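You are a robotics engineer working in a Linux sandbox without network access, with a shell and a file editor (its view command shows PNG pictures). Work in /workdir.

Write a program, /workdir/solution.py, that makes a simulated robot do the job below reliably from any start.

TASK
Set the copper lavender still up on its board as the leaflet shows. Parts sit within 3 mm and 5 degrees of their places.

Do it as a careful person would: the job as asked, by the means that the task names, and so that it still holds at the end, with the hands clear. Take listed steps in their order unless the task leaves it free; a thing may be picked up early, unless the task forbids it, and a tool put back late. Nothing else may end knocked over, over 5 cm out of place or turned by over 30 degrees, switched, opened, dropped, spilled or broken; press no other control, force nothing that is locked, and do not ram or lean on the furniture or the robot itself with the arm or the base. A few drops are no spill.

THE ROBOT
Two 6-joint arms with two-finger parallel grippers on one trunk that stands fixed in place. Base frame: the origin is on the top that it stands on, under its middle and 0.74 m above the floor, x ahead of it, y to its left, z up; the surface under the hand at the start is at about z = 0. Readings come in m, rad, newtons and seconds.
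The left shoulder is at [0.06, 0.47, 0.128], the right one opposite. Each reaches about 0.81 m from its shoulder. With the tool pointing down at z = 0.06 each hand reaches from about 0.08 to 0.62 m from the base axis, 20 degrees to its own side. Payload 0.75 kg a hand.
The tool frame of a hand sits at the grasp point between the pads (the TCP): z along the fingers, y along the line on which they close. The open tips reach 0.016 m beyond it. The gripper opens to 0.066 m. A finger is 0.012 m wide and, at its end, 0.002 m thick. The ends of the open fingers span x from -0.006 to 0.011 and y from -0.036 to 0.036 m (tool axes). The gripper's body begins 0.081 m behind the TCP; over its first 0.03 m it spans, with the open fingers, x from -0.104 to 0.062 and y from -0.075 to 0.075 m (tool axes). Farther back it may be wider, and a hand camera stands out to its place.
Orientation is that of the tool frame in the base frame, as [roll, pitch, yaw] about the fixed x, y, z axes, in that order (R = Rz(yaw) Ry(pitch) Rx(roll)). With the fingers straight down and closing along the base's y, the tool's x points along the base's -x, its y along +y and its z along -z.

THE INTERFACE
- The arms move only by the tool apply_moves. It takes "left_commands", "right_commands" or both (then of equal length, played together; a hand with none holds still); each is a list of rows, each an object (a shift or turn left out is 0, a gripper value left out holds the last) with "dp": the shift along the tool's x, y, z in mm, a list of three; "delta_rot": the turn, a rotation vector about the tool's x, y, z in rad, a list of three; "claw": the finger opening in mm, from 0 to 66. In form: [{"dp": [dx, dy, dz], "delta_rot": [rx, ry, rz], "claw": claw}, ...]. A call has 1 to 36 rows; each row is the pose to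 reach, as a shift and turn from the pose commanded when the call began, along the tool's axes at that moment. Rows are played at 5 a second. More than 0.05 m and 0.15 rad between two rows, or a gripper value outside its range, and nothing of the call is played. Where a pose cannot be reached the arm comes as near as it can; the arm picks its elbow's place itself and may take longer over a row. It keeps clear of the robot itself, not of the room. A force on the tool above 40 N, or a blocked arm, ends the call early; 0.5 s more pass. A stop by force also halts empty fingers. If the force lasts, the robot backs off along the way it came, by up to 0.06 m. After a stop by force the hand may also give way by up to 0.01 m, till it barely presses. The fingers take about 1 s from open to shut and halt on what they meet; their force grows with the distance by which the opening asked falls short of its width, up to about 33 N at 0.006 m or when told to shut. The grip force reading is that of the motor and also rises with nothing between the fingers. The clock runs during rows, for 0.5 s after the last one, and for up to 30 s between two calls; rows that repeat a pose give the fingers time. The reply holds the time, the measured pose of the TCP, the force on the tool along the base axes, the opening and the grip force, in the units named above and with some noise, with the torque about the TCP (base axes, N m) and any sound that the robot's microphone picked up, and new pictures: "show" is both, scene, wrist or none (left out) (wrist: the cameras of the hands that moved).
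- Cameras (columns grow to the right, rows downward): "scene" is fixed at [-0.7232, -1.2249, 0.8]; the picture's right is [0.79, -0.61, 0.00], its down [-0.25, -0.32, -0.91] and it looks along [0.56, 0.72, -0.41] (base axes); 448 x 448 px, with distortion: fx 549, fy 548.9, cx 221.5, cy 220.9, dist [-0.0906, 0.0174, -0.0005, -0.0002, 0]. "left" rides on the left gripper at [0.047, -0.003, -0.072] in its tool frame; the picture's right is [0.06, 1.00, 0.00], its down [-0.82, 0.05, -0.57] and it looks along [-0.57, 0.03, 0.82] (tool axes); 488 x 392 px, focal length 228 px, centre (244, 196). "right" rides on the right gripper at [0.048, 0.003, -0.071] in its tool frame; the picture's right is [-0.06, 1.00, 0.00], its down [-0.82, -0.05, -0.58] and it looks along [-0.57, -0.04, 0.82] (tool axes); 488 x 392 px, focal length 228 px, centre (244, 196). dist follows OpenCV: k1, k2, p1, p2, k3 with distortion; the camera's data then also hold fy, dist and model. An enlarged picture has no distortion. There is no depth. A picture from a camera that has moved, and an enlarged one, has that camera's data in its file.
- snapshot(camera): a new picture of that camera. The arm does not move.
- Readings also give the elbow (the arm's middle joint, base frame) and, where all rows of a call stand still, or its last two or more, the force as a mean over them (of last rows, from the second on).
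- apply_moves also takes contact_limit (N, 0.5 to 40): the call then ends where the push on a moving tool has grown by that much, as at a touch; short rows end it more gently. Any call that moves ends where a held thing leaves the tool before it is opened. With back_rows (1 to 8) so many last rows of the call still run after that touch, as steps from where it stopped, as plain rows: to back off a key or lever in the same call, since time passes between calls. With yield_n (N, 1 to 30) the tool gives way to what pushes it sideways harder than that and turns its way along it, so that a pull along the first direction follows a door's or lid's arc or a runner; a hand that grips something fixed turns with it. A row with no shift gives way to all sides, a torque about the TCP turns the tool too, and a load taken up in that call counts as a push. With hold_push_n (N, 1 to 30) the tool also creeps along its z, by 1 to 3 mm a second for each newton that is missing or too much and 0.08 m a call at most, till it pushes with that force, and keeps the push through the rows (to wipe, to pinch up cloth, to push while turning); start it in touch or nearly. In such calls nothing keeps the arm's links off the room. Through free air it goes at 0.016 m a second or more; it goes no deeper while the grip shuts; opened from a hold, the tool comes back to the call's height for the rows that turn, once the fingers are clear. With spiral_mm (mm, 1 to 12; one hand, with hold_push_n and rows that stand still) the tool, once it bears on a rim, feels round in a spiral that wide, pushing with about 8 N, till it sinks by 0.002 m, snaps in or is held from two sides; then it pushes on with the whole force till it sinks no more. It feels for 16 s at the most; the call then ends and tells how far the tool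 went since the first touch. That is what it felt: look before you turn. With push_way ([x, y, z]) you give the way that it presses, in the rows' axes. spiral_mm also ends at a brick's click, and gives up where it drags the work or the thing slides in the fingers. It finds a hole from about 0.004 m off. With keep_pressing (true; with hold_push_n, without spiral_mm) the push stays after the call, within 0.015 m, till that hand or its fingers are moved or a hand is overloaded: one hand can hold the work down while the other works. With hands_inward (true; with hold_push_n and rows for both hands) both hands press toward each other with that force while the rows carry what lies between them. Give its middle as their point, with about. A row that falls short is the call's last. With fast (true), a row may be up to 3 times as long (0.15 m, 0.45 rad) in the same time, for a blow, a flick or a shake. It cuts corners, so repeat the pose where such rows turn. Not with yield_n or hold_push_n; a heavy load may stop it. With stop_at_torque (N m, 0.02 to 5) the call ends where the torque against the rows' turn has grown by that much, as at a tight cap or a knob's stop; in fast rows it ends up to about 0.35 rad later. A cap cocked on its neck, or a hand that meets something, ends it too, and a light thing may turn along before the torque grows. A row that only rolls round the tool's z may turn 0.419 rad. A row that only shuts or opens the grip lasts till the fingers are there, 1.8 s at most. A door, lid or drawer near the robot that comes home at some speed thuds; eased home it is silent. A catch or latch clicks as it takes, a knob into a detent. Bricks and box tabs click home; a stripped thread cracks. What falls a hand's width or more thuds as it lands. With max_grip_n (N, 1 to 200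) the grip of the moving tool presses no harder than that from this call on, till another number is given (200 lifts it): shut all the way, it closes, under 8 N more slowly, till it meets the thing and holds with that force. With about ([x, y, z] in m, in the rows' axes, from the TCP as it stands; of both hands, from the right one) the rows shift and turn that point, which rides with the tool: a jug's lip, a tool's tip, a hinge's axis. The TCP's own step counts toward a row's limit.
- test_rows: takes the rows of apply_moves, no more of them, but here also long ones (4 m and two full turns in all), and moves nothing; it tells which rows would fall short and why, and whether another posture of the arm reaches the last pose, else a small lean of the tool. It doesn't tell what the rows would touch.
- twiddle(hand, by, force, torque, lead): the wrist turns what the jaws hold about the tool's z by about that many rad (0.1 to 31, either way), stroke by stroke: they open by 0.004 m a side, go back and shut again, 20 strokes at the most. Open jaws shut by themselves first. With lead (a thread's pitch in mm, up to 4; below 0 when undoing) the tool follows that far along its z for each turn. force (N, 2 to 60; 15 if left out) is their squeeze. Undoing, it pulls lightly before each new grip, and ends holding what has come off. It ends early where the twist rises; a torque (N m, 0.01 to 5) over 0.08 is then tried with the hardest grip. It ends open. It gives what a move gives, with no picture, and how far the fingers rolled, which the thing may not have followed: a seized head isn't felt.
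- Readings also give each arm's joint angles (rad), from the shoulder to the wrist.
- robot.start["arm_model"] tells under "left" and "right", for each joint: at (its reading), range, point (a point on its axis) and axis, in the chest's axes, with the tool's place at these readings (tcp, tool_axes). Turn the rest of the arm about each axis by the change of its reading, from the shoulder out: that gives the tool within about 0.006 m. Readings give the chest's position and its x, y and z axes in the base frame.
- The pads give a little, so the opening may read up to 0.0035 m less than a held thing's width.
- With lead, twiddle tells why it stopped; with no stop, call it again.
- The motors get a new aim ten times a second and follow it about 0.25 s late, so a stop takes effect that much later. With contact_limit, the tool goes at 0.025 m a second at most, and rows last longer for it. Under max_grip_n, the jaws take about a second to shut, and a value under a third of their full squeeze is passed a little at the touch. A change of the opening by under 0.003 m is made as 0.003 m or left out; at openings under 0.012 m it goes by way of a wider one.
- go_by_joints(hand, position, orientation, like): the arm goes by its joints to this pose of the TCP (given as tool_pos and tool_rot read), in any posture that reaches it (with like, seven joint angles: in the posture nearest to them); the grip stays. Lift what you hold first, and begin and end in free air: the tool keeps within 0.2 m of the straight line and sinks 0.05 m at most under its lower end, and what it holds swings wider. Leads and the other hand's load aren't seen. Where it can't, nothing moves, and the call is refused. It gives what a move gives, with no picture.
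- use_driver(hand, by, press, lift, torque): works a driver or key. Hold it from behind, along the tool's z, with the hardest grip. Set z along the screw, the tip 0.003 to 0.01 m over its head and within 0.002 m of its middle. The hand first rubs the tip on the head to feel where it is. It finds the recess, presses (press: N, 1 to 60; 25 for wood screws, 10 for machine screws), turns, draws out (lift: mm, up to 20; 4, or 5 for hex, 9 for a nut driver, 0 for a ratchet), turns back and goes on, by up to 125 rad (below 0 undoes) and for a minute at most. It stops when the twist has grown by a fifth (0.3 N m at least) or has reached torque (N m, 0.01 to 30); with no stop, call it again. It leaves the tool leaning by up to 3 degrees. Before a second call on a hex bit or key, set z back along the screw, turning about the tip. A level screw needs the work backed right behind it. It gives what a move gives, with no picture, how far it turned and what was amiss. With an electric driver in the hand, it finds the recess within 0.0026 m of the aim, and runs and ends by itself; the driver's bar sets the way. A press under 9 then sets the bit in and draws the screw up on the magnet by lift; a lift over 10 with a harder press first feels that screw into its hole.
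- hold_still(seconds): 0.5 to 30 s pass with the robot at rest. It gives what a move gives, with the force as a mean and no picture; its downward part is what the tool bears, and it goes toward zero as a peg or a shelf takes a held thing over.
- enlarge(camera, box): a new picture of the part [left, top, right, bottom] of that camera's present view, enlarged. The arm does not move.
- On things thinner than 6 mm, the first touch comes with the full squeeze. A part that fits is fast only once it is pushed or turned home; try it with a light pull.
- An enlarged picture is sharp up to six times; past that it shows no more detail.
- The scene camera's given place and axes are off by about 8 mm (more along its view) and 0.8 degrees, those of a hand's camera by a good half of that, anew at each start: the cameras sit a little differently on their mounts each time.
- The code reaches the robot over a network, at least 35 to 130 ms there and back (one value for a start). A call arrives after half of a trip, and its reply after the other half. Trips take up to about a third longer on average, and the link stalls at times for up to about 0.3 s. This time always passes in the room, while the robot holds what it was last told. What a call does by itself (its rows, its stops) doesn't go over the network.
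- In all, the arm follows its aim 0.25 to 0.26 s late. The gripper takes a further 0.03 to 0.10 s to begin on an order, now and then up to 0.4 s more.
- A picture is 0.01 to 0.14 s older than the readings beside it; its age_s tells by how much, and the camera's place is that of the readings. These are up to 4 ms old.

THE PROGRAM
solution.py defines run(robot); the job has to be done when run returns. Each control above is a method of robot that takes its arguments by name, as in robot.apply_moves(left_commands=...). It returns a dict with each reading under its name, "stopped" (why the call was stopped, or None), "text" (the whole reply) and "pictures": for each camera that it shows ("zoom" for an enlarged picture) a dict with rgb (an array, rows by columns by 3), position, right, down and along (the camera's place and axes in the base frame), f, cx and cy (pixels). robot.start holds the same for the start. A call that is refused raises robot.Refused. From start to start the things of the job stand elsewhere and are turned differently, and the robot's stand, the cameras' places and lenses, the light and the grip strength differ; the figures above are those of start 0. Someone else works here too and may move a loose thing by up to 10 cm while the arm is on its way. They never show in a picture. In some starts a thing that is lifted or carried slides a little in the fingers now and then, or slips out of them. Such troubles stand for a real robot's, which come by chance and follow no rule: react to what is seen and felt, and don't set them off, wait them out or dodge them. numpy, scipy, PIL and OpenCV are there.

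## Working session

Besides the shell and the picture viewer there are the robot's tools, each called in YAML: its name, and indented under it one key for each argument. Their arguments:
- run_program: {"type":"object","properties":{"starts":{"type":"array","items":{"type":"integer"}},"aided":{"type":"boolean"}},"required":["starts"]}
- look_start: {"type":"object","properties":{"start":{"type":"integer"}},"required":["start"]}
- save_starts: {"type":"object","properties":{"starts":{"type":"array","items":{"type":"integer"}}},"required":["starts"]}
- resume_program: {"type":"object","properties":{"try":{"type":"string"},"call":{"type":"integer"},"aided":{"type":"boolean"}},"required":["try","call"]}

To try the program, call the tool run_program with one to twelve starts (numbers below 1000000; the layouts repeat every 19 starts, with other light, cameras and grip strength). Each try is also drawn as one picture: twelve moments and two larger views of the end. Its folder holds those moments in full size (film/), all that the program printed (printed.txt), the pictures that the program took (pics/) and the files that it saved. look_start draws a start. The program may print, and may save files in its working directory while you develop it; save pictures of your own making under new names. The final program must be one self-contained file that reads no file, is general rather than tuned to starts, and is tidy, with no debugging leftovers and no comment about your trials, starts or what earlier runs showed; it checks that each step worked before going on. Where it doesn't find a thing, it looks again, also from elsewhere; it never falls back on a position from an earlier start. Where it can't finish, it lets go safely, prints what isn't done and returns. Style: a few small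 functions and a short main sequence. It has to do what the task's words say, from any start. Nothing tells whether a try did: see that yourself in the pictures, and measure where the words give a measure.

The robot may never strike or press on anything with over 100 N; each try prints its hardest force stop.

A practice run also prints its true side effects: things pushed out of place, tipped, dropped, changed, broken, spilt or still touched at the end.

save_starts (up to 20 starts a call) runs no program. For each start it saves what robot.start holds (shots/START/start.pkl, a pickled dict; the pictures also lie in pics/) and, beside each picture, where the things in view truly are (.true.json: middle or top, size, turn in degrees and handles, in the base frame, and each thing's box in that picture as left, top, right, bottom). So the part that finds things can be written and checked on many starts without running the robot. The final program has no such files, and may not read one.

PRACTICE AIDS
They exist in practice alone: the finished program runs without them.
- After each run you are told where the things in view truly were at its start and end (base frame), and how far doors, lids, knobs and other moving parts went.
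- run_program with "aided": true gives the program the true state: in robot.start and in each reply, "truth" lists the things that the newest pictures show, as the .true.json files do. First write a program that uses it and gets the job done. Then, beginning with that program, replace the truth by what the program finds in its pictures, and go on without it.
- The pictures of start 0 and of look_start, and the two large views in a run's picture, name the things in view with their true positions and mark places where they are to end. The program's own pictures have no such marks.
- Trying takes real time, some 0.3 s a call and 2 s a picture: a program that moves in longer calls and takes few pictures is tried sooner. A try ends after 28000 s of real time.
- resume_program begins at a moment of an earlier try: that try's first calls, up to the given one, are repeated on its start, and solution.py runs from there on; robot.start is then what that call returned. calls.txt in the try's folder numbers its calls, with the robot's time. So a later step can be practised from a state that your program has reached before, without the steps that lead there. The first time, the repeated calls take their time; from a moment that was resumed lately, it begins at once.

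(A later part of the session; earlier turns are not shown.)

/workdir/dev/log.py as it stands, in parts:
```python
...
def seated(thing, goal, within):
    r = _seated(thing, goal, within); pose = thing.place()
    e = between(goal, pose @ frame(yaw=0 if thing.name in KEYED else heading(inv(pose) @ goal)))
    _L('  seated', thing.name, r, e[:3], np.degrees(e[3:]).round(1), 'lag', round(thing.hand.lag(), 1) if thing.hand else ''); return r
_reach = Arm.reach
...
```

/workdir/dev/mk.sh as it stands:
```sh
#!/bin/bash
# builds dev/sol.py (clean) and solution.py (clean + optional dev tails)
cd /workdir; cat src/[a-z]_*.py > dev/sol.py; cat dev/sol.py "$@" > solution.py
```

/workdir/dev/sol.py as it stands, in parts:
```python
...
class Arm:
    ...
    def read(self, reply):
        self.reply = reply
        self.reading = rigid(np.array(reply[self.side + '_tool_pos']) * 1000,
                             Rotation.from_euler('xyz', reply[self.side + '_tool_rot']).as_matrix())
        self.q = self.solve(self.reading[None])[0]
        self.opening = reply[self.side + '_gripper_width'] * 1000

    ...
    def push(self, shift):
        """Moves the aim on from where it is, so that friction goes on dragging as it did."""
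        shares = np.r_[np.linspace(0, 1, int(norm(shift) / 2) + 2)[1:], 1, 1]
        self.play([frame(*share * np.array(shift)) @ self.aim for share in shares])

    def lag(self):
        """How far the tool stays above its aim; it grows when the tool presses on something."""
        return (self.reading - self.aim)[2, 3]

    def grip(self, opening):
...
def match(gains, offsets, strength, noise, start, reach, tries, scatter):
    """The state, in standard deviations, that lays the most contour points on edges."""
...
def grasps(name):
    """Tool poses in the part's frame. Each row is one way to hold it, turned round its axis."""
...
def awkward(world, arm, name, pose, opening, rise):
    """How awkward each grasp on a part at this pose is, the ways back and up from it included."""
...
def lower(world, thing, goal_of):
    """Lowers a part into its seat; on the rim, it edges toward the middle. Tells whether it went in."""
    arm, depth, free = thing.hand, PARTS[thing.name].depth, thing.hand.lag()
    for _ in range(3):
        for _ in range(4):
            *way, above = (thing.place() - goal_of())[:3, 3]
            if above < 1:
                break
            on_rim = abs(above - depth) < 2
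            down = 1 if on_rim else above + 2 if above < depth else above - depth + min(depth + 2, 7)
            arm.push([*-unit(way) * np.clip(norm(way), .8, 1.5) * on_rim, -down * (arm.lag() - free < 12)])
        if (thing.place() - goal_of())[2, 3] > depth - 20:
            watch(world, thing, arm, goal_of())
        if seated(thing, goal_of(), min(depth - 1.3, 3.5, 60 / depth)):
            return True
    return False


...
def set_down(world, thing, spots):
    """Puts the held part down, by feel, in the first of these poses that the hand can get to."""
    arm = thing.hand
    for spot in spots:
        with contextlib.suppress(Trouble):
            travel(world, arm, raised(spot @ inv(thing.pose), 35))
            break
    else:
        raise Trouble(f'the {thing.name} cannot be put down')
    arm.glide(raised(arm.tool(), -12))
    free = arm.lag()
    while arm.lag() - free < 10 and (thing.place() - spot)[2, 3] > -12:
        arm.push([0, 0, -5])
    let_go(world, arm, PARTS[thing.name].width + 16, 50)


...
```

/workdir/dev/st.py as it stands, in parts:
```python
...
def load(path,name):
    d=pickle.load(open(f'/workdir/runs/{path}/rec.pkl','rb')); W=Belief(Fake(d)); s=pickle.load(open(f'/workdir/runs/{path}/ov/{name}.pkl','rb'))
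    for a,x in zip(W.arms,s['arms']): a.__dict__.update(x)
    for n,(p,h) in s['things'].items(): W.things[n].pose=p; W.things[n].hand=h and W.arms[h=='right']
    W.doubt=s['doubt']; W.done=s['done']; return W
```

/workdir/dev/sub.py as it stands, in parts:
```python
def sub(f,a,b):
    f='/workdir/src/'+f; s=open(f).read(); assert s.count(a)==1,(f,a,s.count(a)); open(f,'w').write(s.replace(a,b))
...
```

run_program:
  starts: [64,66,68,69,71,72,74,75,76,77,78,79]
  aided: true

```text
start 64: the program ran to its end; ended at 406 s after 203 calls; force stops 0; side effects: none; picture: runs/021_start64/film.png
truly, at the start (base frame, m): spirit burner middle [0.299, 0.313, 0.016], turned -69.0 degrees; iron stove ring middle [0.225, 0.009, 0.024], turned 111.0 degrees; copper boiler middle [0.094, 0.276, 0.032], turned 152.0 degrees; copper column middle [0.216, 0.152, 0.025], turned 47.0 degrees; lavender sieve middle [0.534, 0.152, 0.017], turned 39.0 degrees; copper onion head middle [0.437, 0.28, 0.031], turned -39.0 degrees; blue glass flask middle [0.325, -0.36, 0.02], turned 25.0 degrees; copper cooler middle [0.274, -0.175, 0.046], turned -73.0 degrees; swan neck pipe middle [0.512, -0.301, 0.077], turned -105.0 degrees; pipe holder middle [0.512, -0.301, 0.045], turned -105.0 degrees; leaflet middle [0.704, -0.127, 0.133], turned -87.0 degrees
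truly, at the end (base frame, m): spirit burner middle [0.371, 0.045, 0.03], turned -80.0 degrees; iron stove ring middle [0.371, 0.045, 0.038], turned 161.0 degrees; copper boiler middle [0.094, 0.276, 0.032], turned 152.0 degrees; copper column middle [0.216, 0.152, 0.025], turned 47.0 degrees; lavender sieve middle [0.534, 0.152, 0.017], turned 39.0 degrees; copper onion head middle [0.437, 0.28, 0.031], turned -39.0 degrees; blue glass flask middle [0.325, -0.36, 0.02], turned 25.0 degrees; copper cooler middle [0.274, -0.175, 0.046], turned -73.0 degrees; swan neck pipe middle [0.512, -0.301, 0.077], turned -105.0 degrees; leaflet middle [0.704, -0.127, 0.133], turned -87.0 degrees; pipe holder middle [0.512, -0.301, 0.045], turned -105.0 degrees
dropped ring [354.  39.  66.]
dropped on purpose
the burner is not where it was
recovered
real s 363 cpu 31 calls 203

start 66: the program ran to its end; ended at 581 s after 264 calls; force stops 0; side effects: none; picture: runs/021_start66/film.png
truly, at the start (base frame, m): spirit burner middle [0.274, 0.255, 0.016], turned 25.0 degrees; iron stove ring middle [0.039, 0.229, 0.024], turned 170.0 degrees; copper boiler middle [0.434, 0.196, 0.032], turned -59.0 degrees; copper column middle [0.458, 0.365, 0.025], turned -96.0 degrees; lavender sieve middle [0.447, 0.018, 0.017], turned -25.0 degrees; copper onion head middle [0.151, 0.331, 0.031], turned 68.0 degrees; blue glass flask middle [0.161, -0.158, 0.02], turned -165.0 degrees; copper cooler middle [0.265, -0.387, 0.046], turned 23.0 degrees; swan neck pipe middle [0.408, -0.328, 0.077], turned -105.0 degrees; pipe holder middle [0.408, -0.328, 0.045], turned -105.0 degrees; leaflet middle [0.634, 0.007, 0.133], turned -86.0 degrees
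truly, at the end (base frame, m): spirit burner middle [0.32, 0.095, 0.03], turned 14.0 degrees; iron stove ring middle [0.321, 0.094, 0.038], turned -156.0 degrees; copper boiler middle [0.321, 0.094, 0.085], turned -71.0 degrees; copper column middle [0.321, 0.094, 0.134], turned 70.0 degrees; lavender sieve middle [0.447, 0.018, 0.017], turned -25.0 degrees; copper onion head middle [0.151, 0.331, 0.031], turned 68.0 degrees; blue glass flask middle [0.161, -0.158, 0.02], turned -165.0 degrees; copper cooler middle [0.265, -0.387, 0.046], turned 23.0 degrees; swan neck pipe middle [0.408, -0.328, 0.077], turned -105.0 degrees; leaflet middle [0.634, 0.007, 0.133], turned -86.0 degrees; pipe holder middle [0.408, -0.328, 0.045], turned -105.0 degrees
dropped column [337. 132. 147.]
dropped on purpose
recovered
real s 567 cpu 83 calls 264

start 68: the program ran to its end; ended at 574 s after 278 calls; force stops 0; side effects: none; picture: runs/021_start68/film.png
truly, at the start (base frame, m): spirit burner middle [0.503, 0.026, 0.016], turned 49.0 degrees; iron stove ring middle [0.23, 0.221, 0.024], turned 36.0 degrees; copper boiler middle [0.247, 0.071, 0.032], turned -127.0 degrees; copper column middle [0.532, 0.273, 0.025], turned -142.0 degrees; lavender sieve middle [0.506, -0.081, 0.017], turned 80.0 degrees; copper onion head middle [0.421, 0.158, 0.031], turned 100.0 degrees; blue glass flask middle [0.538, -0.413, 0.02], turned -139.0 degrees; copper cooler middle [0.221, -0.193, 0.046], turned 173.0 degrees; swan neck pipe middle [0.383, -0.408, 0.077], turned -62.0 degrees; pipe holder middle [0.383, -0.408, 0.045], turned -62.0 degrees; leaflet middle [0.704, -0.057, 0.133], turned -89.0 degrees
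truly, at the end (base frame, m): spirit burner middle [0.369, -0.006, 0.03], turned 28.0 degrees; iron stove ring middle [0.37, -0.005, 0.038], turned 9.0 degrees; copper boiler middle [0.369, -0.005, 0.085], turned -138.0 degrees; copper column middle [0.369, -0.006, 0.134], turned -179.0 degrees; copper onion head middle [0.369, -0.006, 0.182], turned -114.0 degrees; blue glass flask middle [0.538, -0.413, 0.02], turned -139.0 degrees; copper cooler middle [0.221, -0.193, 0.046], turned 173.0 degrees; swan neck pipe middle [0.383, -0.408, 0.077], turned -62.0 degrees; pipe holder middle [0.383, -0.408, 0.045], turned -62.0 degrees; leaflet middle [0.704, -0.057, 0.133], turned -89.0 degrees
dropped head [390.  92.  82.]
dropped on purpose
the left arm was stopped: stopped in row 8 (left hand): the held thing left the tool; the commanded pose is now the measured one
recovered
real s 554 cpu 43 calls 278

start 69: the program ran to its end; ended at 671 s after 327 calls; force stops 0; side effects: none; picture: runs/021_start69/film.png
truly, at the start (base frame, m): spirit burner middle [0.225, 0.282, 0.016], turned 4.0 degrees; iron stove ring middle [0.097, 0.164, 0.024], turned 80.0 degrees; copper boiler middle [0.517, 0.097, 0.032], turned 39.0 degrees; copper column middle [0.366, 0.268, 0.025], turned -83.0 degrees; lavender sieve middle [0.594, 0.261, 0.017], turned -95.0 degrees; copper onion head middle [0.189, 0.014, 0.031], turned -12.0 degrees; blue glass flask middle [0.244, -0.26, 0.02], turned -168.0 degrees; copper cooler middle [0.192, -0.104, 0.046], turned 33.0 degrees; swan neck pipe middle [0.49, -0.395, 0.077], turned -120.0 degrees; pipe holder middle [0.49, -0.395, 0.045], turned -120.0 degrees; leaflet middle [0.714, -0.094, 0.133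], turned -91.0 degrees
truly, at the end (base frame, m): iron stove ring middle [0.37, 0.045, 0.038], turned 117.0 degrees; copper boiler middle [0.37, 0.045, 0.085], turned 40.0 degrees; copper column middle [0.371, 0.045, 0.134], turned -94.0 degrees; copper onion head middle [0.371, 0.045, 0.182], turned 11.0 degrees; blue glass flask middle [0.371, -0.167, 0.034], turned -176.0 degrees; copper cooler middle [0.192, -0.104, 0.046], turned 33.0 degrees; swan neck pipe middle [0.49, -0.395, 0.077], turned -120.0 degrees; pipe holder middle [0.49, -0.395, 0.045], turned -120.0 degrees; leaflet middle [0.714, -0.094, 0.133], turned -91.0 degrees
dropped flask [ 289. -204.   50.]
dropped on purpose
recovered
real s 600 cpu 41 calls 327

start 71: the program ran to its end; ended at 765 s after 376 calls; force stops 4, the hardest at 49 N; side effects: ls neck is still touched; picture: runs/021_start71/film.png
truly, at the start (base frame, m): spirit burner middle [0.328, 0.348, 0.016], turned 118.0 degrees; iron stove ring middle [0.12, 0.188, 0.024], turned 88.0 degrees; copper boiler middle [0.161, 0.021, 0.032], turned -87.0 degrees; copper column middle [0.298, 0.478, 0.025], turned -31.0 degrees; lavender sieve middle [0.374, 0.228, 0.017], turned 19.0 degrees; copper onion head middle [0.183, 0.324, 0.031], turned -98.0 degrees; blue glass flask middle [0.241, -0.243, 0.02], turned -128.0 degrees; copper cooler middle [0.086, -0.153, 0.046], turned 90.0 degrees; swan neck pipe middle [0.38, -0.266, 0.077], turned -114.0 degrees; pipe holder middle [0.38, -0.266, 0.045], turned -114.0 degrees; leaflet middle [0.619, 0.122, 0.133], turned -83.0 degrees
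truly, at the end (base frame, m): spirit burner middle [0.32, 0.095, 0.03], turned 87.0 degrees; iron stove ring middle [0.32, 0.094, 0.038], turned 116.0 degrees; copper boiler middle [0.321, 0.094, 0.085], turned -60.0 degrees; copper column middle [0.321, 0.093, 0.134], turned -82.0 degrees; copper onion head middle [0.322, 0.093, 0.182], turned -99.0 degrees; blue glass flask middle [0.321, -0.116, 0.034], turned -87.0 degrees; copper cooler middle [0.32, -0.066, 0.108], turned -90.0 degrees; swan neck pipe middle [0.133, -0.24, 0.009], turned -111.0 degrees; pipe holder middle [0.382, -0.266, 0.045], turned -117.0 degrees
the ring is not where it was
dropped pipe [ 364. -173.   70.]
dropped on purpose
the right arm was stopped: stopped in row 4 (right hand): the force on the tool passed its limit at 49 N (the readings are from after the stop); the commanded pose is now the measured one
the right arm was stopped: stopped in row 4 (right hand): the force on the tool passed its limit at 49 N (the readings are from after the stop); the commanded pose is now the measured one
the right arm was stopped: stopped in row 4 (right hand): the force on the tool passed its limit at 47 N (the readings are from after the stop); the commanded pose is now the measured one
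the right arm was stopped: stopped in row 3 (right hand): the force on the tool passed its limit at 47 N (the readings are from after the stop); the commanded pose is now the measured one
too many troubles
real s 703 cpu 62 calls 376

start 72: the program ran to its end; ended at 176 s after 87 calls; force stops 0; side effects: none; picture: runs/021_start72/film.png
truly, at the start (base frame, m): spirit burner middle [0.232, -0.019, 0.016], turned 6.0 degrees; iron stove ring middle [0.18, 0.346, 0.024], turned -10.0 degrees; copper boiler middle [0.199, 0.187, 0.032], turned -29.0 degrees; copper column middle [0.301, 0.307, 0.025], turned 31.0 degrees; lavender sieve middle [0.524, 0.063, 0.017], turned -37.0 degrees; copper onion head middle [0.461, 0.366, 0.031], turned -132.0 degrees; blue glass flask middle [0.122, -0.034, 0.02], turned 126.0 degrees; copper cooler middle [0.349, -0.177, 0.046], turned 21.0 degrees; swan neck pipe middle [0.488, -0.258, 0.077], turned -103.0 degrees; pipe holder middle [0.488, -0.258, 0.045], turned -103.0 degrees; leaflet middle [0.694, 0.072, 0.133], turned -91.0 degrees
truly, at the end (base frame, m): spirit burner middle [0.37, 0.145, 0.03], turned 47.0 degrees; iron stove ring middle [0.18, 0.346, 0.024], turned -10.0 degrees; copper boiler middle [0.199, 0.187, 0.032], turned -29.0 degrees; copper column middle [0.301, 0.307, 0.025], turned 31.0 degrees; lavender sieve middle [0.524, 0.063, 0.017], turned -37.0 degrees; copper onion head middle [0.461, 0.366, 0.031], turned -132.0 degrees; blue glass flask middle [0.122, -0.034, 0.02], turned 126.0 degrees; copper cooler middle [0.349, -0.177, 0.046], turned 21.0 degrees; swan neck pipe middle [0.488, -0.258, 0.077], turned -103.0 degrees; leaflet middle [0.694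, 0.072, 0.133], turned -91.0 degrees; pipe holder middle [0.488, -0.258, 0.045], turned -103.0 degrees
dropped burner [336. 113.  45.]
dropped on purpose
recovered
real s 177 cpu 20 calls 87

start 74: the program ran to its end; ended at 391 s after 161 calls; force stops 0; side effects: none; picture: runs/021_start74/film.png
truly, at the start (base frame, m): spirit burner middle [0.195, 0.04, 0.016], turned -90.0 degrees; iron stove ring middle [0.082, 0.279, 0.024], turned -98.0 degrees; copper boiler middle [0.265, 0.249, 0.032], turned 10.0 degrees; copper column middle [0.454, 0.225, 0.025], turned 67.0 degrees; lavender sieve middle [0.35, 0.398, 0.017], turned -73.0 degrees; copper onion head middle [0.539, 0.338, 0.031], turned -105.0 degrees; blue glass flask middle [0.221, -0.031, 0.02], turned -76.0 degrees; copper cooler middle [0.31, -0.404, 0.046], turned -54.0 degrees; swan neck pipe middle [0.422, -0.355, 0.077], turned -90.0 degrees; leaflet middle [0.582, -0.084, 0.133], turned -86.0 degrees; pipe holder middle [0.422, -0.355, 0.045], turned -90.0 degrees
truly, at the end (base frame, m): 
dropped boiler [318.  89.  93.]
dropped on purpose
the boiler cannot be gripped where it is
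the boiler cannot be gripped where it is
the boiler cannot be gripped where it is
the boiler cannot be gripped where it is
the boiler cannot be gripped where it is
too many troubles
real s 383 cpu 83 calls 161

start 75: the program ran to its end; ended at 465 s after 181 calls; force stops 0; side effects: none; picture: runs/021_start75/film.png
truly, at the start (base frame, m): spirit burner middle [0.447, 0.102, 0.016], turned -131.0 degrees; iron stove ring middle [0.136, 0.053, 0.024], turned 152.0 degrees; copper boiler middle [0.144, 0.286, 0.032], turned 54.0 degrees; copper column middle [0.464, 0.009, 0.025], turned 116.0 degrees; lavender sieve middle [0.448, 0.31, 0.017], turned -125.0 degrees; copper onion head middle [0.568, 0.335, 0.031], turned 173.0 degrees; blue glass flask middle [0.24, -0.274, 0.02], turned -171.0 degrees; copper cooler middle [0.286, -0.369, 0.046], turned -155.0 degrees; swan neck pipe middle [0.426, -0.27, 0.077], turned -74.0 degrees; pipe holder middle [0.426, -0.27, 0.045], turned -74.0 degrees; leaflet middle [0.639, -0.019, 0.133], turned -88.0 degrees
truly, at the end (base frame, m): spirit burner middle [0.321, 0.095, 0.03], turned -151.0 degrees; iron stove ring middle [0.32, 0.095, 0.038], turned 174.0 degrees; copper boiler middle [0.32, 0.095, 0.085], turned 63.0 degrees; copper column middle [0.513, 0.15, 0.028], turned 27.0 degrees; lavender sieve middle [0.448, 0.31, 0.017], turned -125.0 degrees; copper onion head middle [0.568, 0.335, 0.031], turned 173.0 degrees; blue glass flask middle [0.24, -0.274, 0.02], turned -171.0 degrees; copper cooler middle [0.286, -0.369, 0.046], turned -155.0 degrees; swan neck pipe middle [0.426, -0.27, 0.077], turned -74.0 degrees; pipe holder middle [0.426, -0.27, 0.045], turned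 -74.0 degrees; leaflet middle [0.639, -0.019, 0.133], turned -88.0 degrees
dropped column [453.  30.  81.]
dropped on purpose
the column cannot be gripped where it is
the column cannot be gripped where it is
the column cannot be gripped where it is
the column cannot be gripped where it is
the column cannot be gripped where it is
too many troubles
real s 517 cpu 152 calls 181

start 76: the program ran to its end; ended at 427 s after 224 calls; force stops 0; side effects: none; picture: runs/021_start76/film.png
truly, at the start (base frame, m): spirit burner middle [0.15, 0.131, 0.016], turned -56.0 degrees; iron stove ring middle [0.139, 0.24, 0.024], turned 81.0 degrees; copper boiler middle [0.385, 0.163, 0.032], turned -178.0 degrees; lavender sieve middle [0.386, -0.001, 0.017], turned -153.0 degrees; copper onion head middle [0.438, 0.325, 0.031], turned -102.0 degrees; blue glass flask middle [0.144, -0.172, 0.02], turned -168.0 degrees; copper cooler middle [0.036, -0.297, 0.046], turned 45.0 degrees; swan neck pipe middle [0.422, -0.245, 0.077], turned -83.0 degrees; pipe holder middle [0.422, -0.245, 0.045], turned -83.0 degrees; leaflet middle [0.599, 0.025, 0.133], turned -89.0 degrees
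truly, at the end (base frame, m): spirit burner middle [0.27, 0.044, 0.03], turned -48.0 degrees; iron stove ring middle [0.27, 0.044, 0.038], turned 78.0 degrees; copper boiler middle [0.27, 0.044, 0.085], turned 161.0 degrees; copper column middle [0.27, 0.045, 0.134], turned -124.0 degrees; lavender sieve middle [0.27, 0.046, 0.136], turned -154.0 degrees; copper onion head middle [0.438, 0.325, 0.031], turned -102.0 degrees; blue glass flask middle [0.144, -0.172, 0.02], turned -168.0 degrees; copper cooler middle [0.036, -0.297, 0.046], turned 45.0 degrees; swan neck pipe middle [0.422, -0.245, 0.077], turned -83.0 degrees; leaflet middle [0.599, 0.025, 0.133], turned -89.0 degrees; pipe holder middle [0.422, -0.245, 0.045], turned -83.0 degrees
dropped sieve [332.  19. 178.]
dropped on purpose
recovered
real s 412 cpu 25 calls 224

start 77: the program ran to its end; ended at 688 s after 328 calls; force stops 0; side effects: none; picture: runs/021_start77/film.png
truly, at the start (base frame, m): spirit burner middle [0.374, 0.455, 0.016], turned 91.0 degrees; iron stove ring middle [0.225, 0.3, 0.024], turned 140.0 degrees; copper boiler middle [0.379, 0.351, 0.032], turned 102.0 degrees; copper column middle [0.25, 0.459, 0.025], turned 76.0 degrees; lavender sieve middle [0.484, 0.198, 0.017], turned 77.0 degrees; copper onion head middle [0.669, 0.422, 0.031], turned 57.0 degrees; blue glass flask middle [0.182, -0.088, 0.02], turned -89.0 degrees; copper cooler middle [0.159, 0.108, 0.046], turned 40.0 degrees; pipe holder middle [0.399, -0.245, 0.045], turned -65.0 degrees
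truly, at the end (base frame, m): spirit burner middle [0.37, 0.195, 0.03], turned 112.0 degrees; iron stove ring middle [0.37, 0.195, 0.038], turned 146.0 degrees; copper boiler middle [0.371, 0.194, 0.085], turned 82.0 degrees; copper column middle [0.371, 0.195, 0.134], turned 40.0 degrees; copper onion head middle [0.371, 0.195, 0.182], turned -72.0 degrees; blue glass flask middle [0.182, -0.088, 0.02], turned -89.0 degrees; copper cooler middle [0.159, 0.108, 0.046], turned 40.0 degrees; swan neck pipe middle [0.399, -0.245, 0.077], turned -65.0 degrees; leaflet middle [0.699, 0.1, 0.133], turned -90.0 degrees; pipe holder middle [0.399, -0.245, 0.045], turned -65.0 degrees
the left arm was stopped: stopped in row 6 (left hand): the held thing left the tool; the commanded pose is now the measured one
dropped head [466. 293. 186.]
dropped on purpose
recovered
real s 615 cpu 51 calls 328

start 78: the program ran to its end; ended at 607 s after 302 calls; force stops 0; side effects: none; picture: runs/021_start78/film.png
truly, at the start (base frame, m): spirit burner middle [0.124, -0.054, 0.016], turned 117.0 degrees; iron stove ring middle [0.205, 0.239, 0.024], turned 22.0 degrees; copper boiler middle [0.16, 0.104, 0.032], turned 69.0 degrees; copper column middle [0.311, 0.32, 0.025], turned -95.0 degrees; lavender sieve middle [0.365, 0.236, 0.017], turned -137.0 degrees; copper onion head middle [0.415, 0.473, 0.031], turned -152.0 degrees; blue glass flask middle [0.124, -0.178, 0.02], turned -105.0 degrees; copper cooler middle [0.574, -0.277, 0.046], turned -36.0 degrees; swan neck pipe middle [0.373, -0.35, 0.077], turned -105.0 degrees; leaflet middle [0.535, 0.08, 0.133], turned -87.0 degrees; pipe holder middle [0.373, -0.35, 0.045], turned -105.0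 degrees
truly, at the end (base frame, m): spirit burner middle [0.271, 0.095, 0.03], turned 137.0 degrees; iron stove ring middle [0.27, 0.095, 0.038], turned 13.0 degrees; copper boiler middle [0.27, 0.094, 0.085], turned 88.0 degrees; copper column middle [0.27, 0.095, 0.134], turned -127.0 degrees; copper onion head middle [0.27, 0.095, 0.182], turned 150.0 degrees; blue glass flask middle [0.271, -0.118, 0.034], turned -80.0 degrees; copper cooler middle [0.574, -0.277, 0.046], turned -36.0 degrees; swan neck pipe middle [0.373, -0.35, 0.077], turned -105.0 degrees; pipe holder middle [0.373, -0.35, 0.045], turned -105.0 degrees; leaflet middle [0.535, 0.08, 0.133], turned -87.0 degrees
the boiler is not where it was
dropped flask [ 152. -163.   40.]
dropped on purpose
recovered
real s 548 cpu 33 calls 302

start 79: the program ran to its end; ended at 757 s after 376 calls; force stops 0; side effects: none; picture: runs/021_start79/film.png
truly, at the start (base frame, m): spirit burner middle [0.278, 0.543, 0.016], turned -81.0 degrees; iron stove ring middle [0.221, 0.388, 0.024], turned -115.0 degrees; copper boiler middle [0.509, 0.077, 0.032], turned 97.0 degrees; copper column middle [0.486, 0.483, 0.025], turned -53.0 degrees; lavender sieve middle [0.255, 0.162, 0.017], turned 127.0 degrees; copper onion head middle [0.368, 0.413, 0.031], turned -35.0 degrees; blue glass flask middle [0.198, 0.046, 0.02], turned 105.0 degrees; copper cooler middle [0.243, -0.084, 0.046], turned -159.0 degrees; swan neck pipe middle [0.463, -0.123, 0.077], turned -106.0 degrees; pipe holder middle [0.463, -0.123, 0.045], turned -106.0 degrees; leaflet middle [0.687, 0.017, 0.133], turned -94.0 degrees
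truly, at the end (base frame, m): spirit burner middle [0.37, 0.194, 0.03], turned -141.0 degrees; iron stove ring middle [0.37, 0.195, 0.038], turned -125.0 degrees; copper boiler middle [0.37, 0.194, 0.085], turned 97.0 degrees; copper column middle [0.37, 0.195, 0.134], turned -92.0 degrees; copper onion head middle [0.369, 0.195, 0.182], turned -65.0 degrees; blue glass flask middle [0.37, -0.016, 0.034], turned 125.0 degrees; copper cooler middle [0.371, 0.034, 0.108], turned -90.0 degrees; swan neck pipe middle [0.463, -0.123, 0.077], turned -106.0 degrees; pipe holder middle [0.463, -0.123, 0.045], turned -106.0 degrees; leaflet middle [0.687, 0.017, 0.133], turned -94.0 degrees
dropped cooler [332.  24.  93.]
dropped on purpose
recovered
real s 679 cpu 49 calls 376
```

```bash
cd /workdir/runs && for k in 71 74 75; do echo "== $k"; awk '/DROPPED/{f=1} f' 021_start$k/log.txt | grep -v 'post\|look_out' | cut -c1-220 | head -48; done
```

```text
== 71
306   DROPPED pipe [ 363.56 -172.77   69.99] at 0.32
306   !! place Trouble('dropped on purpose')
306   !! move_part Trouble('dropped on purpose')
306 recover  pipe
306 free_hands 
308 search  pipe
308 look_round  
314   fit pipe 0.83 at [ 469.73 -216.93   21.61] d [-2.34  4.61  1.65] [4.  0.1 1.9]
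314   found pipe [ 469.73 -216.93   21.61] [-0.58  0.82 -0.07] -145
314 inspect 
320   fit cooler 0.9 at [323.4  -46.56  62.02] d [ 0.59 -0.06  0.31] [-0.5 -0.2 -0. ]
320   seated cooler True [ 1.   -0.13  0.02] [-0.4 -0.2 -0.5] lag 
326   fit head 0.87 at [324.64  92.47 151.07] d [-0.58 -0.18 -0.03] [-0.5  0.6 -0. ]
326   seated head True [ 0.91 -0.49 -0.04] [-0.6  0.1 -0. ] lag 
326 move_part  pipe 
326 plan_move  pipe  
326   plan 111.1 left tilt 32
326 plan_stopover  pipe 
326   stopover [ 208.21 -273.28    7.5 ] 8.3 right
326 pick  pipe right 
330   fit pipe 1.0 at [ 467.66 -218.11   20.11] d [ 2.75  1.08 -0.1 ] [ 0.2 -0.  -0.1]
332   reach 2 [-1.6  0.4 -8.7] [-1.1  0.5 -4.3] turn [-0.2  0.8 -0.4]
333   fit pipe 1.0 at [ 467.24 -218.49   21.32] d [ 0.61  1.18 -0.16] [ 0.2  0.  -0.1]
334   reach 1 [-0.1  0.5 -1.6] turn [-0.3  0.8 -0.4]
335   fit pipe 1.0 at [ 467.12 -218.54   22.12] d [ 0.15  0.8  -0.04] [ 0.3  0.  -0. ]
337   width 11.2
337 set_down  pipe 
346   STOP stopped in row 4 (right hand): the force on the tool passed its limit at 49 N (the readings are from after the stop); the commanded pose is now the measured one [ 115.78 -225.38   17.17] [array([ 212.08, -270.
346   !! set_down Trouble('the right arm was stopped: stopped in row 4 (right hand): the force on the tool passed its limit at 49 N (the readings are from after the stop); the commanded pose is now the measured one')
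346   !! move_part Trouble('the right arm was stopped: stopped in row 4 (right hand): the force on the tool passed its limit at 49 N (the readings are from after the stop); the commanded pose is now the measured one')
346 recover  pipe
346 free_hands 
347 set_down  pipe 
356   STOP stopped in row 4 (right hand): the force on the tool passed its limit at 49 N (the readings are from after the stop); the commanded pose is now the measured one [ 112.27 -226.18   17.23] [array([ 209.06, -270.
356   !! set_down Trouble('the right arm was stopped: stopped in row 4 (right hand): the force on the tool passed its limit at 49 N (the readings are from after the stop); the commanded pose is now the measured one')
356   !! free_hands Trouble('the right arm was stopped: stopped in row 4 (right hand): the force on the tool passed its limit at 49 N (the readings are from after the stop); the commanded pose is now the measured one')
356   !! recover Trouble('the right arm was stopped: stopped in row 4 (right hand): the force on the tool passed its limit at 49 N (the readings are from after the stop); the commanded pose is now the measured one')
356 recover  pipe
356 free_hands 
357 set_down  pipe 
366   STOP stopped in row 4 (right hand): the force on the tool passed its limit at 47 N (the readings are from after the stop); the commanded pose is now the measured one [ 111.18 -227.39   17.43] [array([ 208.25, -271.
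366   !! set_down Trouble('the right arm was stopped: stopped in row 4 (right hand): the force on the tool passed its limit at 47 N (the readings are from after the stop); the commanded pose is now the measured one')
366   !! free_hands Trouble('the right arm was stopped: stopped in row 4 (right hand): the force on the tool passed its limit at 47 N (the readings are from after the stop); the commanded pose is now the measured one')
366   !! recover Trouble('the right arm was stopped: stopped in row 4 (right hand): the force on the tool passed its limit at 47 N (the readings are from after the stop); the commanded pose is now the measured one')
366 recover  pipe
366 free_hands 
367 set_down  pipe 
376   STOP stopped in row 3 (right hand): the force on the tool passed its limit at 47 N (the readings are from after the stop); the commanded pose is now the measured one [ 110.46 -227.09   17.42] [array([ 208.02, -269.
== 74
114   DROPPED boiler [318.13  89.12  92.81] at 0.86
114   !! place Trouble('dropped on purpose')
114   !! move_part Trouble('dropped on purpose')
114 recover  boiler
114 free_hands 
116 search  boiler
116 look_round  
122   fit boiler 0.96 at [236.71 220.43  63.46] d [-8.05 -3.1   0.54] [-1.6  0.5  0. ]
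122   found boiler [236.71 220.43  63.46] [-0.03  0.01 -1.  ] -120
122 inspect 
128   fit ring 0.98 at [327.54  48.94  13.64] d [-0.01 -0.14  0.01] [0.2 0.1 0. ]
128   seated ring True [-0.    0.83 -0.36] [-0.   0.1 -0. ] lag 
128 move_part  boiler 
128 plan_move  boiler  
128   plan 317.6 left tilt 60
128 plan_stopover  boiler 
128   !! plan_stopover Trouble('the boiler cannot be gripped where it is')
128   !! move_part Trouble('the boiler cannot be gripped where it is')
128 recover  boiler
128 free_hands 
130 search  boiler
130 look_round  
137   fit boiler 0.98 at [234.93 223.45  64.09] d [ 2.39  3.19 -1.07] [ 1.2 -0.5  0. ]
137   found boiler [234.93 223.45  64.09] [-0.01  0.01 -1.  ] -120
137 move_part  boiler 
137 plan_move  boiler  
137   plan 216.6 left tilt 60
137 plan_stopover  boiler 
137   !! plan_stopover Trouble('the boiler cannot be gripped where it is')
137   !! move_part Trouble('the boiler cannot be gripped where it is')
137 recover  boiler
137 free_hands 
138 search  boiler
138 look_round  
145   fit boiler 0.98 at [236.   223.92  64.96] d [-0.94 -0.67 -0.87] [0.5 0.  0. ]
145   found boiler [236.   223.92  64.96] [-0.  0. -1.] -120
145 move_part  boiler 
145 plan_move  boiler  
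145   plan 216.8 left tilt 60
145 plan_stopover  boiler 
145   !! plan_stopover Trouble('the boiler cannot be gripped where it is')
145   !! move_part Trouble('the boiler cannot be gripped where it is')
145 recover  boiler
145 free_hands 
146 search  boiler
146 look_round  
153   fit boiler 0.98 at [236.41 223.99  64.98] d [-0.26 -0.33 -0.02] [-0.3 -0.1  0. ]
153   found boiler [236.41 223.99  64.98] [-0.01  0.   -1.  ] -120
== 75
145   DROPPED column [453.26  30.45  81.15] at 0.28
145   !! place Trouble('dropped on purpose')
145   !! move_part Trouble('dropped on purpose')
145 recover  column
145 free_hands 
147 search  column
147 look_round  
153   fit column 0.94 at [530.66 132.22  28.2 ] d [0.2  4.01 0.17] [11.5 -0.5  0.1]
153   found column [530.66 132.22  28.2 ] [-0.46  0.89 -0.01] 96
153 move_part  column 
153 plan_move  column  
153   plan 109.8 left tilt 20
153 plan_stopover  column 
153   !! plan_stopover Trouble('the column cannot be gripped where it is')
153   !! move_part Trouble('the column cannot be gripped where it is')
153 recover  column
153 free_hands 
154 search  column
154 look_round  
160   fit column 0.94 at [529.25 129.93  27.88] d [-0.35 -2.3  -1.39] [-0.5  0.2  0. ]
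160   found column [529.25 129.93  27.88] [-0.45  0.89 -0.  ] 81
160 move_part  column 
160 plan_move  column  
160   plan 109.5 left tilt 20
160 plan_stopover  column 
160   !! plan_stopover Trouble('the column cannot be gripped where it is')
160   !! move_part Trouble('the column cannot be gripped where it is')
160 recover  column
160 free_hands 
161 search  column
161 look_round  
167   fit column 0.94 at [529.26 129.49  28.41] d [ 0.53 -0.2  -0.4 ] [-0.1  0.1 -0. ]
167   found column [529.26 129.49  28.41] [-0.45  0.89 -0.  ] 72
167 move_part  column 
167 plan_move  column  
167   plan 109.6 left tilt 65
167 plan_stopover  column 
167   !! plan_stopover Trouble('the column cannot be gripped where it is')
167   !! move_part Trouble('the column cannot be gripped where it is')
167 recover  column
167 free_hands 
168 search  column
168 look_round  
174   fit column 0.93 at [528.9  129.61  27.87] d [-0.54 -0.26  0.27] [0.1 0.1 0. ]
174   found column [528.9  129.61  27.87] [-0.45  0.89 -0.  ] 43
174 move_part  column 
174 plan_move  column  
174   plan 109.4 left tilt 20
```

```bash
cd /workdir/dev && cat st.py && cat > t15.py <<'E'
import pickle,sys,numpy as np
from sol import *
np.set_printoptions(precision=1,suppress=True,linewidth=200)
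r=pickle.load(open('../runs/021_start71/rec.pkl','rb'))
for i in range(337,358):
    n,kw,o=r['log'][i]
    print(i+1,n,len(kw.get('right_commands',[])),np.array(o['right_tool_pos'])*1000,o['right_force'],o['stopped'] and 'STOP')
E
OMP_NUM_THREADS=1 python t15.py; ls ../runs/021_start75/ov | grep pkl
```

```text
# the believed state of a recorded run at a call
from rp import *
def state(path,call):
    d=pickle.load(open(f'/workdir/runs/{path}/rec.pkl','rb')); W=Belief(Fake(d))
    for n,kw,o in d['log'][:call]:
        if n=='apply_moves':
            for a in W.arms:
                if a.side+'_commands' in kw: a.read(o)
    s=[s for s in d['sets'] if s[0]<=call][-1]
    for n,p in s[3].items():
        if n!='fingers': W.things[n].pose=p
    W.done=s[4]; return W
def load(path,name):
    d=pickle.load(open(f'/workdir/runs/{path}/rec.pkl','rb')); W=Belief(Fake(d)); s=pickle.load(open(f'/workdir/runs/{path}/ov/{name}.pkl','rb'))
    for a,x in zip(W.arms,s['arms']): a.__dict__.update(x)
    for n,(p,h) in s['things'].items(): W.things[n].pose=p; W.things[n].hand=h and W.arms[h=='right']
    W.doubt=s['doubt']; W.done=s['done']; return W
338 apply_moves 34 [ 108.8 -228.4   52.9] [1.5, 0.1, 5.2] None
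339 apply_moves 6 [ 110.  -228.2   40.3] [0.6, 0.6, 5.3] None
340 apply_moves 5 [ 110.1 -228.    35.8] [0.1, 1.4, 3.8] None
341 apply_moves 5 [ 110.4 -228.2   30.8] [-0.2, 1.8, 5.4] None
342 apply_moves 5 [ 110.5 -227.6   25.9] [-0.1, 0.6, 4.3] None
343 apply_moves 5 [ 110.7 -228.3   20.7] [0.4, 0.8, 4.2] None
344 apply_moves 5 [ 110.9 -227.9   17.2] [-0.1, 3.9, 16.2] None
345 apply_moves 5 [ 110.9 -227.9   17.1] [0.0, -0.1, 31.1] None
346 apply_moves 5 [ 110.9 -227.9   17.2] [-0.2, 2.7, 8.2] STOP
347 apply_moves 9 [ 110.9 -226.9   41. ] [0.4, 1.1, -9.0] None
348 apply_moves 4 [ 107.5 -229.1   53.2] [0.3, 0.2, -9.2] None
349 apply_moves 6 [ 107.1 -230.5   40. ] [0.2, 1.6, 5.1] None
350 apply_moves 5 [ 107.3 -229.4   35.8] [-0.1, -0.3, 3.5] None
351 apply_moves 5 [ 107.3 -229.2   30.8] [0.9, 1.4, 3.6] None
352 apply_moves 5 [ 107.4 -228.8   26. ] [0.1, 0.7, 4.3] None
353 apply_moves 5 [ 107.2 -229.2   20.9] [0.1, 1.0, 4.3] None
354 apply_moves 5 [ 107.4 -228.7   17.3] [0.8, 0.8, 14.6] None
355 apply_moves 5 [ 107.4 -228.7   17.2] [0.4, -2.5, 34.6] None
356 apply_moves 5 [ 107.4 -228.7   17.3] [-0.5, 1.2, 8.0] STOP
357 apply_moves 9 [ 107.1 -228.1   41.6] [-0.3, 0.4, -9.6] None
358 apply_moves 4 [ 106.9 -230.2   54.2] [0.4, 1.6, -8.3] None
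038.move_part.pkl
073.move_part.pkl
100.move_part.pkl
132.move_part.pkl
147.search.pkl
153.move_part.pkl
154.search.pkl
160.move_part.pkl
161.search.pkl
167.move_part.pkl
168.search.pkl
174.move_part.pkl
175.search.pkl
181.move_part.pkl
```

```bash
cd /workdir/dev && cat > t15.py <<'E'
import pickle,sys,numpy as np,re
np.set_printoptions(precision=1,suppress=True,linewidth=200)
for run in sys.argv[1:]:
    r=pickle.load(open(f'../runs/{run}/rec.pkl','rb'))
    L=open(f'../runs/{run}/log.txt').read().split('\n')
    for k,l in enumerate(L):
        m=re.match(r'(\d+) lower\s+(\w+)',l)
        if m:
            a=int(m[1]); nx=[x for x in L[k:] if 'seated' in x]
            if not nx: continue
            b=int(nx[0].split()[0])
            out=[]
            for i in range(a-1,b):
                n,kw,o=r['log'][i]
                if n=='apply_moves':
                    s='left' if 'left_commands' in kw else 'right'
                    out.append(f"{o[s+'_tool_pos'][2]*1000:.1f}/{o[s+'_force'][2]:.0f}")
            print(run,m[2],*out,nx[0].split('lag')[-1])
E
OMP_NUM_THREADS=1 python t15.py 021_start79 021_start71 021_start78 021_start77
cat > t16.py <<'E'
from st import *
import sol
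np.set_printoptions(precision=1,suppress=True,linewidth=200)
W=load('021_start75','153.move_part'); t=W.things['column']
print(t.pose, W.things['leaflet'].pose[:3,3], W.things['board'].pose[:3,3])
for arm in W.arms:
    c=awkward(W,arm,'column',t.pose,66,30); tools=t.pose@grasps('column')
    ok=c<100
    print(arm.side,ok.sum(),c.min())
    for i,j in zip(*np.where(ok)): print(i,j,c[i,j].round(1),tools[i,j][:3,2].round(2), 'slant',np.degrees(np.arccos(-grasps('column')[i,j][2,2])).round())
E
OMP_NUM_THREADS=1 python t16.py | head -40
```

```text
021_start79 burner 46.1/3 39.1/12 38.2/15 38.2/22 38.1/25  15.4
021_start79 ring 69.3/3 57.9/9  3.0
021_start79 boiler 132.5/3 122.0/2 119.6/9  4.8
021_start79 column 169.7/4 158.7/3 156.8/12  5.9
021_start79 sieve 199.9/3 186.2/2 157.3/3 154.7/10 154.7/14  3.7
021_start79 head 229.2/4 216.0/4  -9.0
021_start79 flask 52.1/2 45.6/14 45.5/14 42.4/15  12.7
021_start79 cooler 169.8/2 157.4/2 156.0/4 155.8/6  -10.4
021_start71 burner 44.2/2 36.1/13  8.2
021_start71 ring 65.5/2 55.1/8  5.8
021_start71 boiler 129.8/2 117.4/6 117.1/14 116.9/18  10.6
021_start71 column 169.9/3 160.6/3 156.7/12  7.5
021_start71 sieve 197.4/5 184.5/4 154.9/3 153.8/8 153.6/10  -1.3
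021_start71 head 226.0/6 213.3/6  -11.6
021_start71 flask 50.4/4 41.8/10  9.7
021_start71 cooler 167.1/2 154.4/1 150.2/6  -5.9
021_start78 burner 46.8/3 39.1/14 39.0/20 39.0/23 38.5/26  20.2
021_start78 ring 69.5/2 58.6/5  6.8
021_start78 boiler 133.0/2 121.3/2 119.6/11  7.5
021_start78 column 173.2/3 161.2/4 160.0/9  8.0
021_start78 sieve 201.7/4 190.5/3 160.0/3 157.2/5  2.1
021_start78 head 227.3/4 215.0/4  -9.6
021_start78 flask 52.1/3 43.0/11  8.4
021_start77 burner 46.6/5 38.4/18 38.3/23 38.3/24 38.3/29  20.3
021_start77 ring 67.1/3 57.0/3  4.3
021_start77 boiler 132.8/3 119.8/3 118.6/11  5.9
021_start77 column 171.8/4 159.5/4  3.7
021_start77 sieve 195.8/4 185.2/5 151.6/9 151.3/19  8.7
021_start77 head 222.8/4 209.5/3  3.2
[[ -0.    0.9  -0.5 530.7]
 [  0.    0.5   0.9 132.2]
 [  1.   -0.   -0.   28.2]
 [  0.    0.    0.    1. ]] [545. -20.   0.] [323.6   1.    0. ]
left 0 103.35380352625033
right 0 109.49759859127485
```

```bash
cd /workdir/dev && cat sub.py && python - <<'E'
from sub import *
sub('c_arm','''    def lag(self):
        """How far the tool stays above its aim; it grows when the tool presses on something."""
        return (self.reading - self.aim)[2, 3]
''','''    def support(self):
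        """The upward force on the tool in N, the joints' friction included."""
        return self.reply[self.side + '_force'][2]
''')
sub('h_hand','thing.hand.lag()','thing.hand.support()')
sub('h_hand','(arm.lag() - free < 12)','(arm.support() - free < 15)')
sub('h_hand','free = arm.lag()','free = arm.support()')
sub('h_hand','while arm.lag() - free < 10 and','while arm.support() - free < 9 and')
sub('h_hand','arm.push([0, 0, -5])','arm.push([0, 0, -4])')
E
sed -i "s/'lag', round(thing.hand.lag(), 1)/'support', round(thing.hand.support(), 1)/" log.py; grep -n "lag()" ../src/* log.py; cd ..; bash dev/mk.sh dev/log.py dev/rec.py
```

```text
def sub(f,a,b):
    f='/workdir/src/'+f; s=open(f).read(); assert s.count(a)==1,(f,a,s.count(a)); open(f,'w').write(s.replace(a,b))
def between(f,a,b,new):
    f='/workdir/src/'+f; s=open(f).read(); assert s.count(a)==1,(f,a); i=s.index(a); j=s.index(b,i) if b else len(s); open(f,'w').write(s[:i]+new+s[j:])
../src/h_hand.py:102:    arm, depth, free = thing.hand, PARTS[thing.name].depth, thing.hand.lag()
../src/h_hand.py:110:            arm.push([*-unit(way) * np.clip(norm(way), .8, 1.5) * on_rim, -down * (arm.lag() - free < 12)])
../src/h_hand.py:151:    free = arm.lag()
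../src/h_hand.py:152:    while arm.lag() - free < 10 and (thing.place() - spot)[2, 3] > -12:Traceback (most recent call last):
  File "<stdin>", line 2, in <module>
  File "/workdir/dev/sub.py", line 2, in sub
    f='/workdir/src/'+f; s=open(f).read(); assert s.count(a)==1,(f,a,s.count(a)); open(f,'w').write(s.replace(a,b))
                           ~~~~^^^
FileNotFoundError: [Errno 2] No such file or directory: '/workdir/src/c_arm'
```

```bash
cd /workdir/dev && python - <<'E'
from sub import *
sub('c_arm.py','''    def lag(self):
        """How far the tool stays above its aim; it grows when the tool presses on something."""
        return (self.reading - self.aim)[2, 3]
''','''    def support(self):
        """The upward force on the tool in N, the joints' friction included."""
        return self.reply[self.side + '_force'][2]
''')
sub('h_hand.py','thing.hand.lag()','thing.hand.support()')
sub('h_hand.py','(arm.lag() - free < 12)','(arm.support() - free < 15)')
sub('h_hand.py','free = arm.lag()','free = arm.support()')
sub('h_hand.py','while arm.lag() - free < 10 and','while arm.support() - free < 9 and')
sub('h_hand.py','arm.push([0, 0, -5])','arm.push([0, 0, -4])')
E
grep -n "lag()" ../src/* log.py; cd ..; bash dev/mk.sh dev/log.py dev/rec.py; rm -rf runs/00* runs/01[0-6]*
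```

```text
(no output)
```

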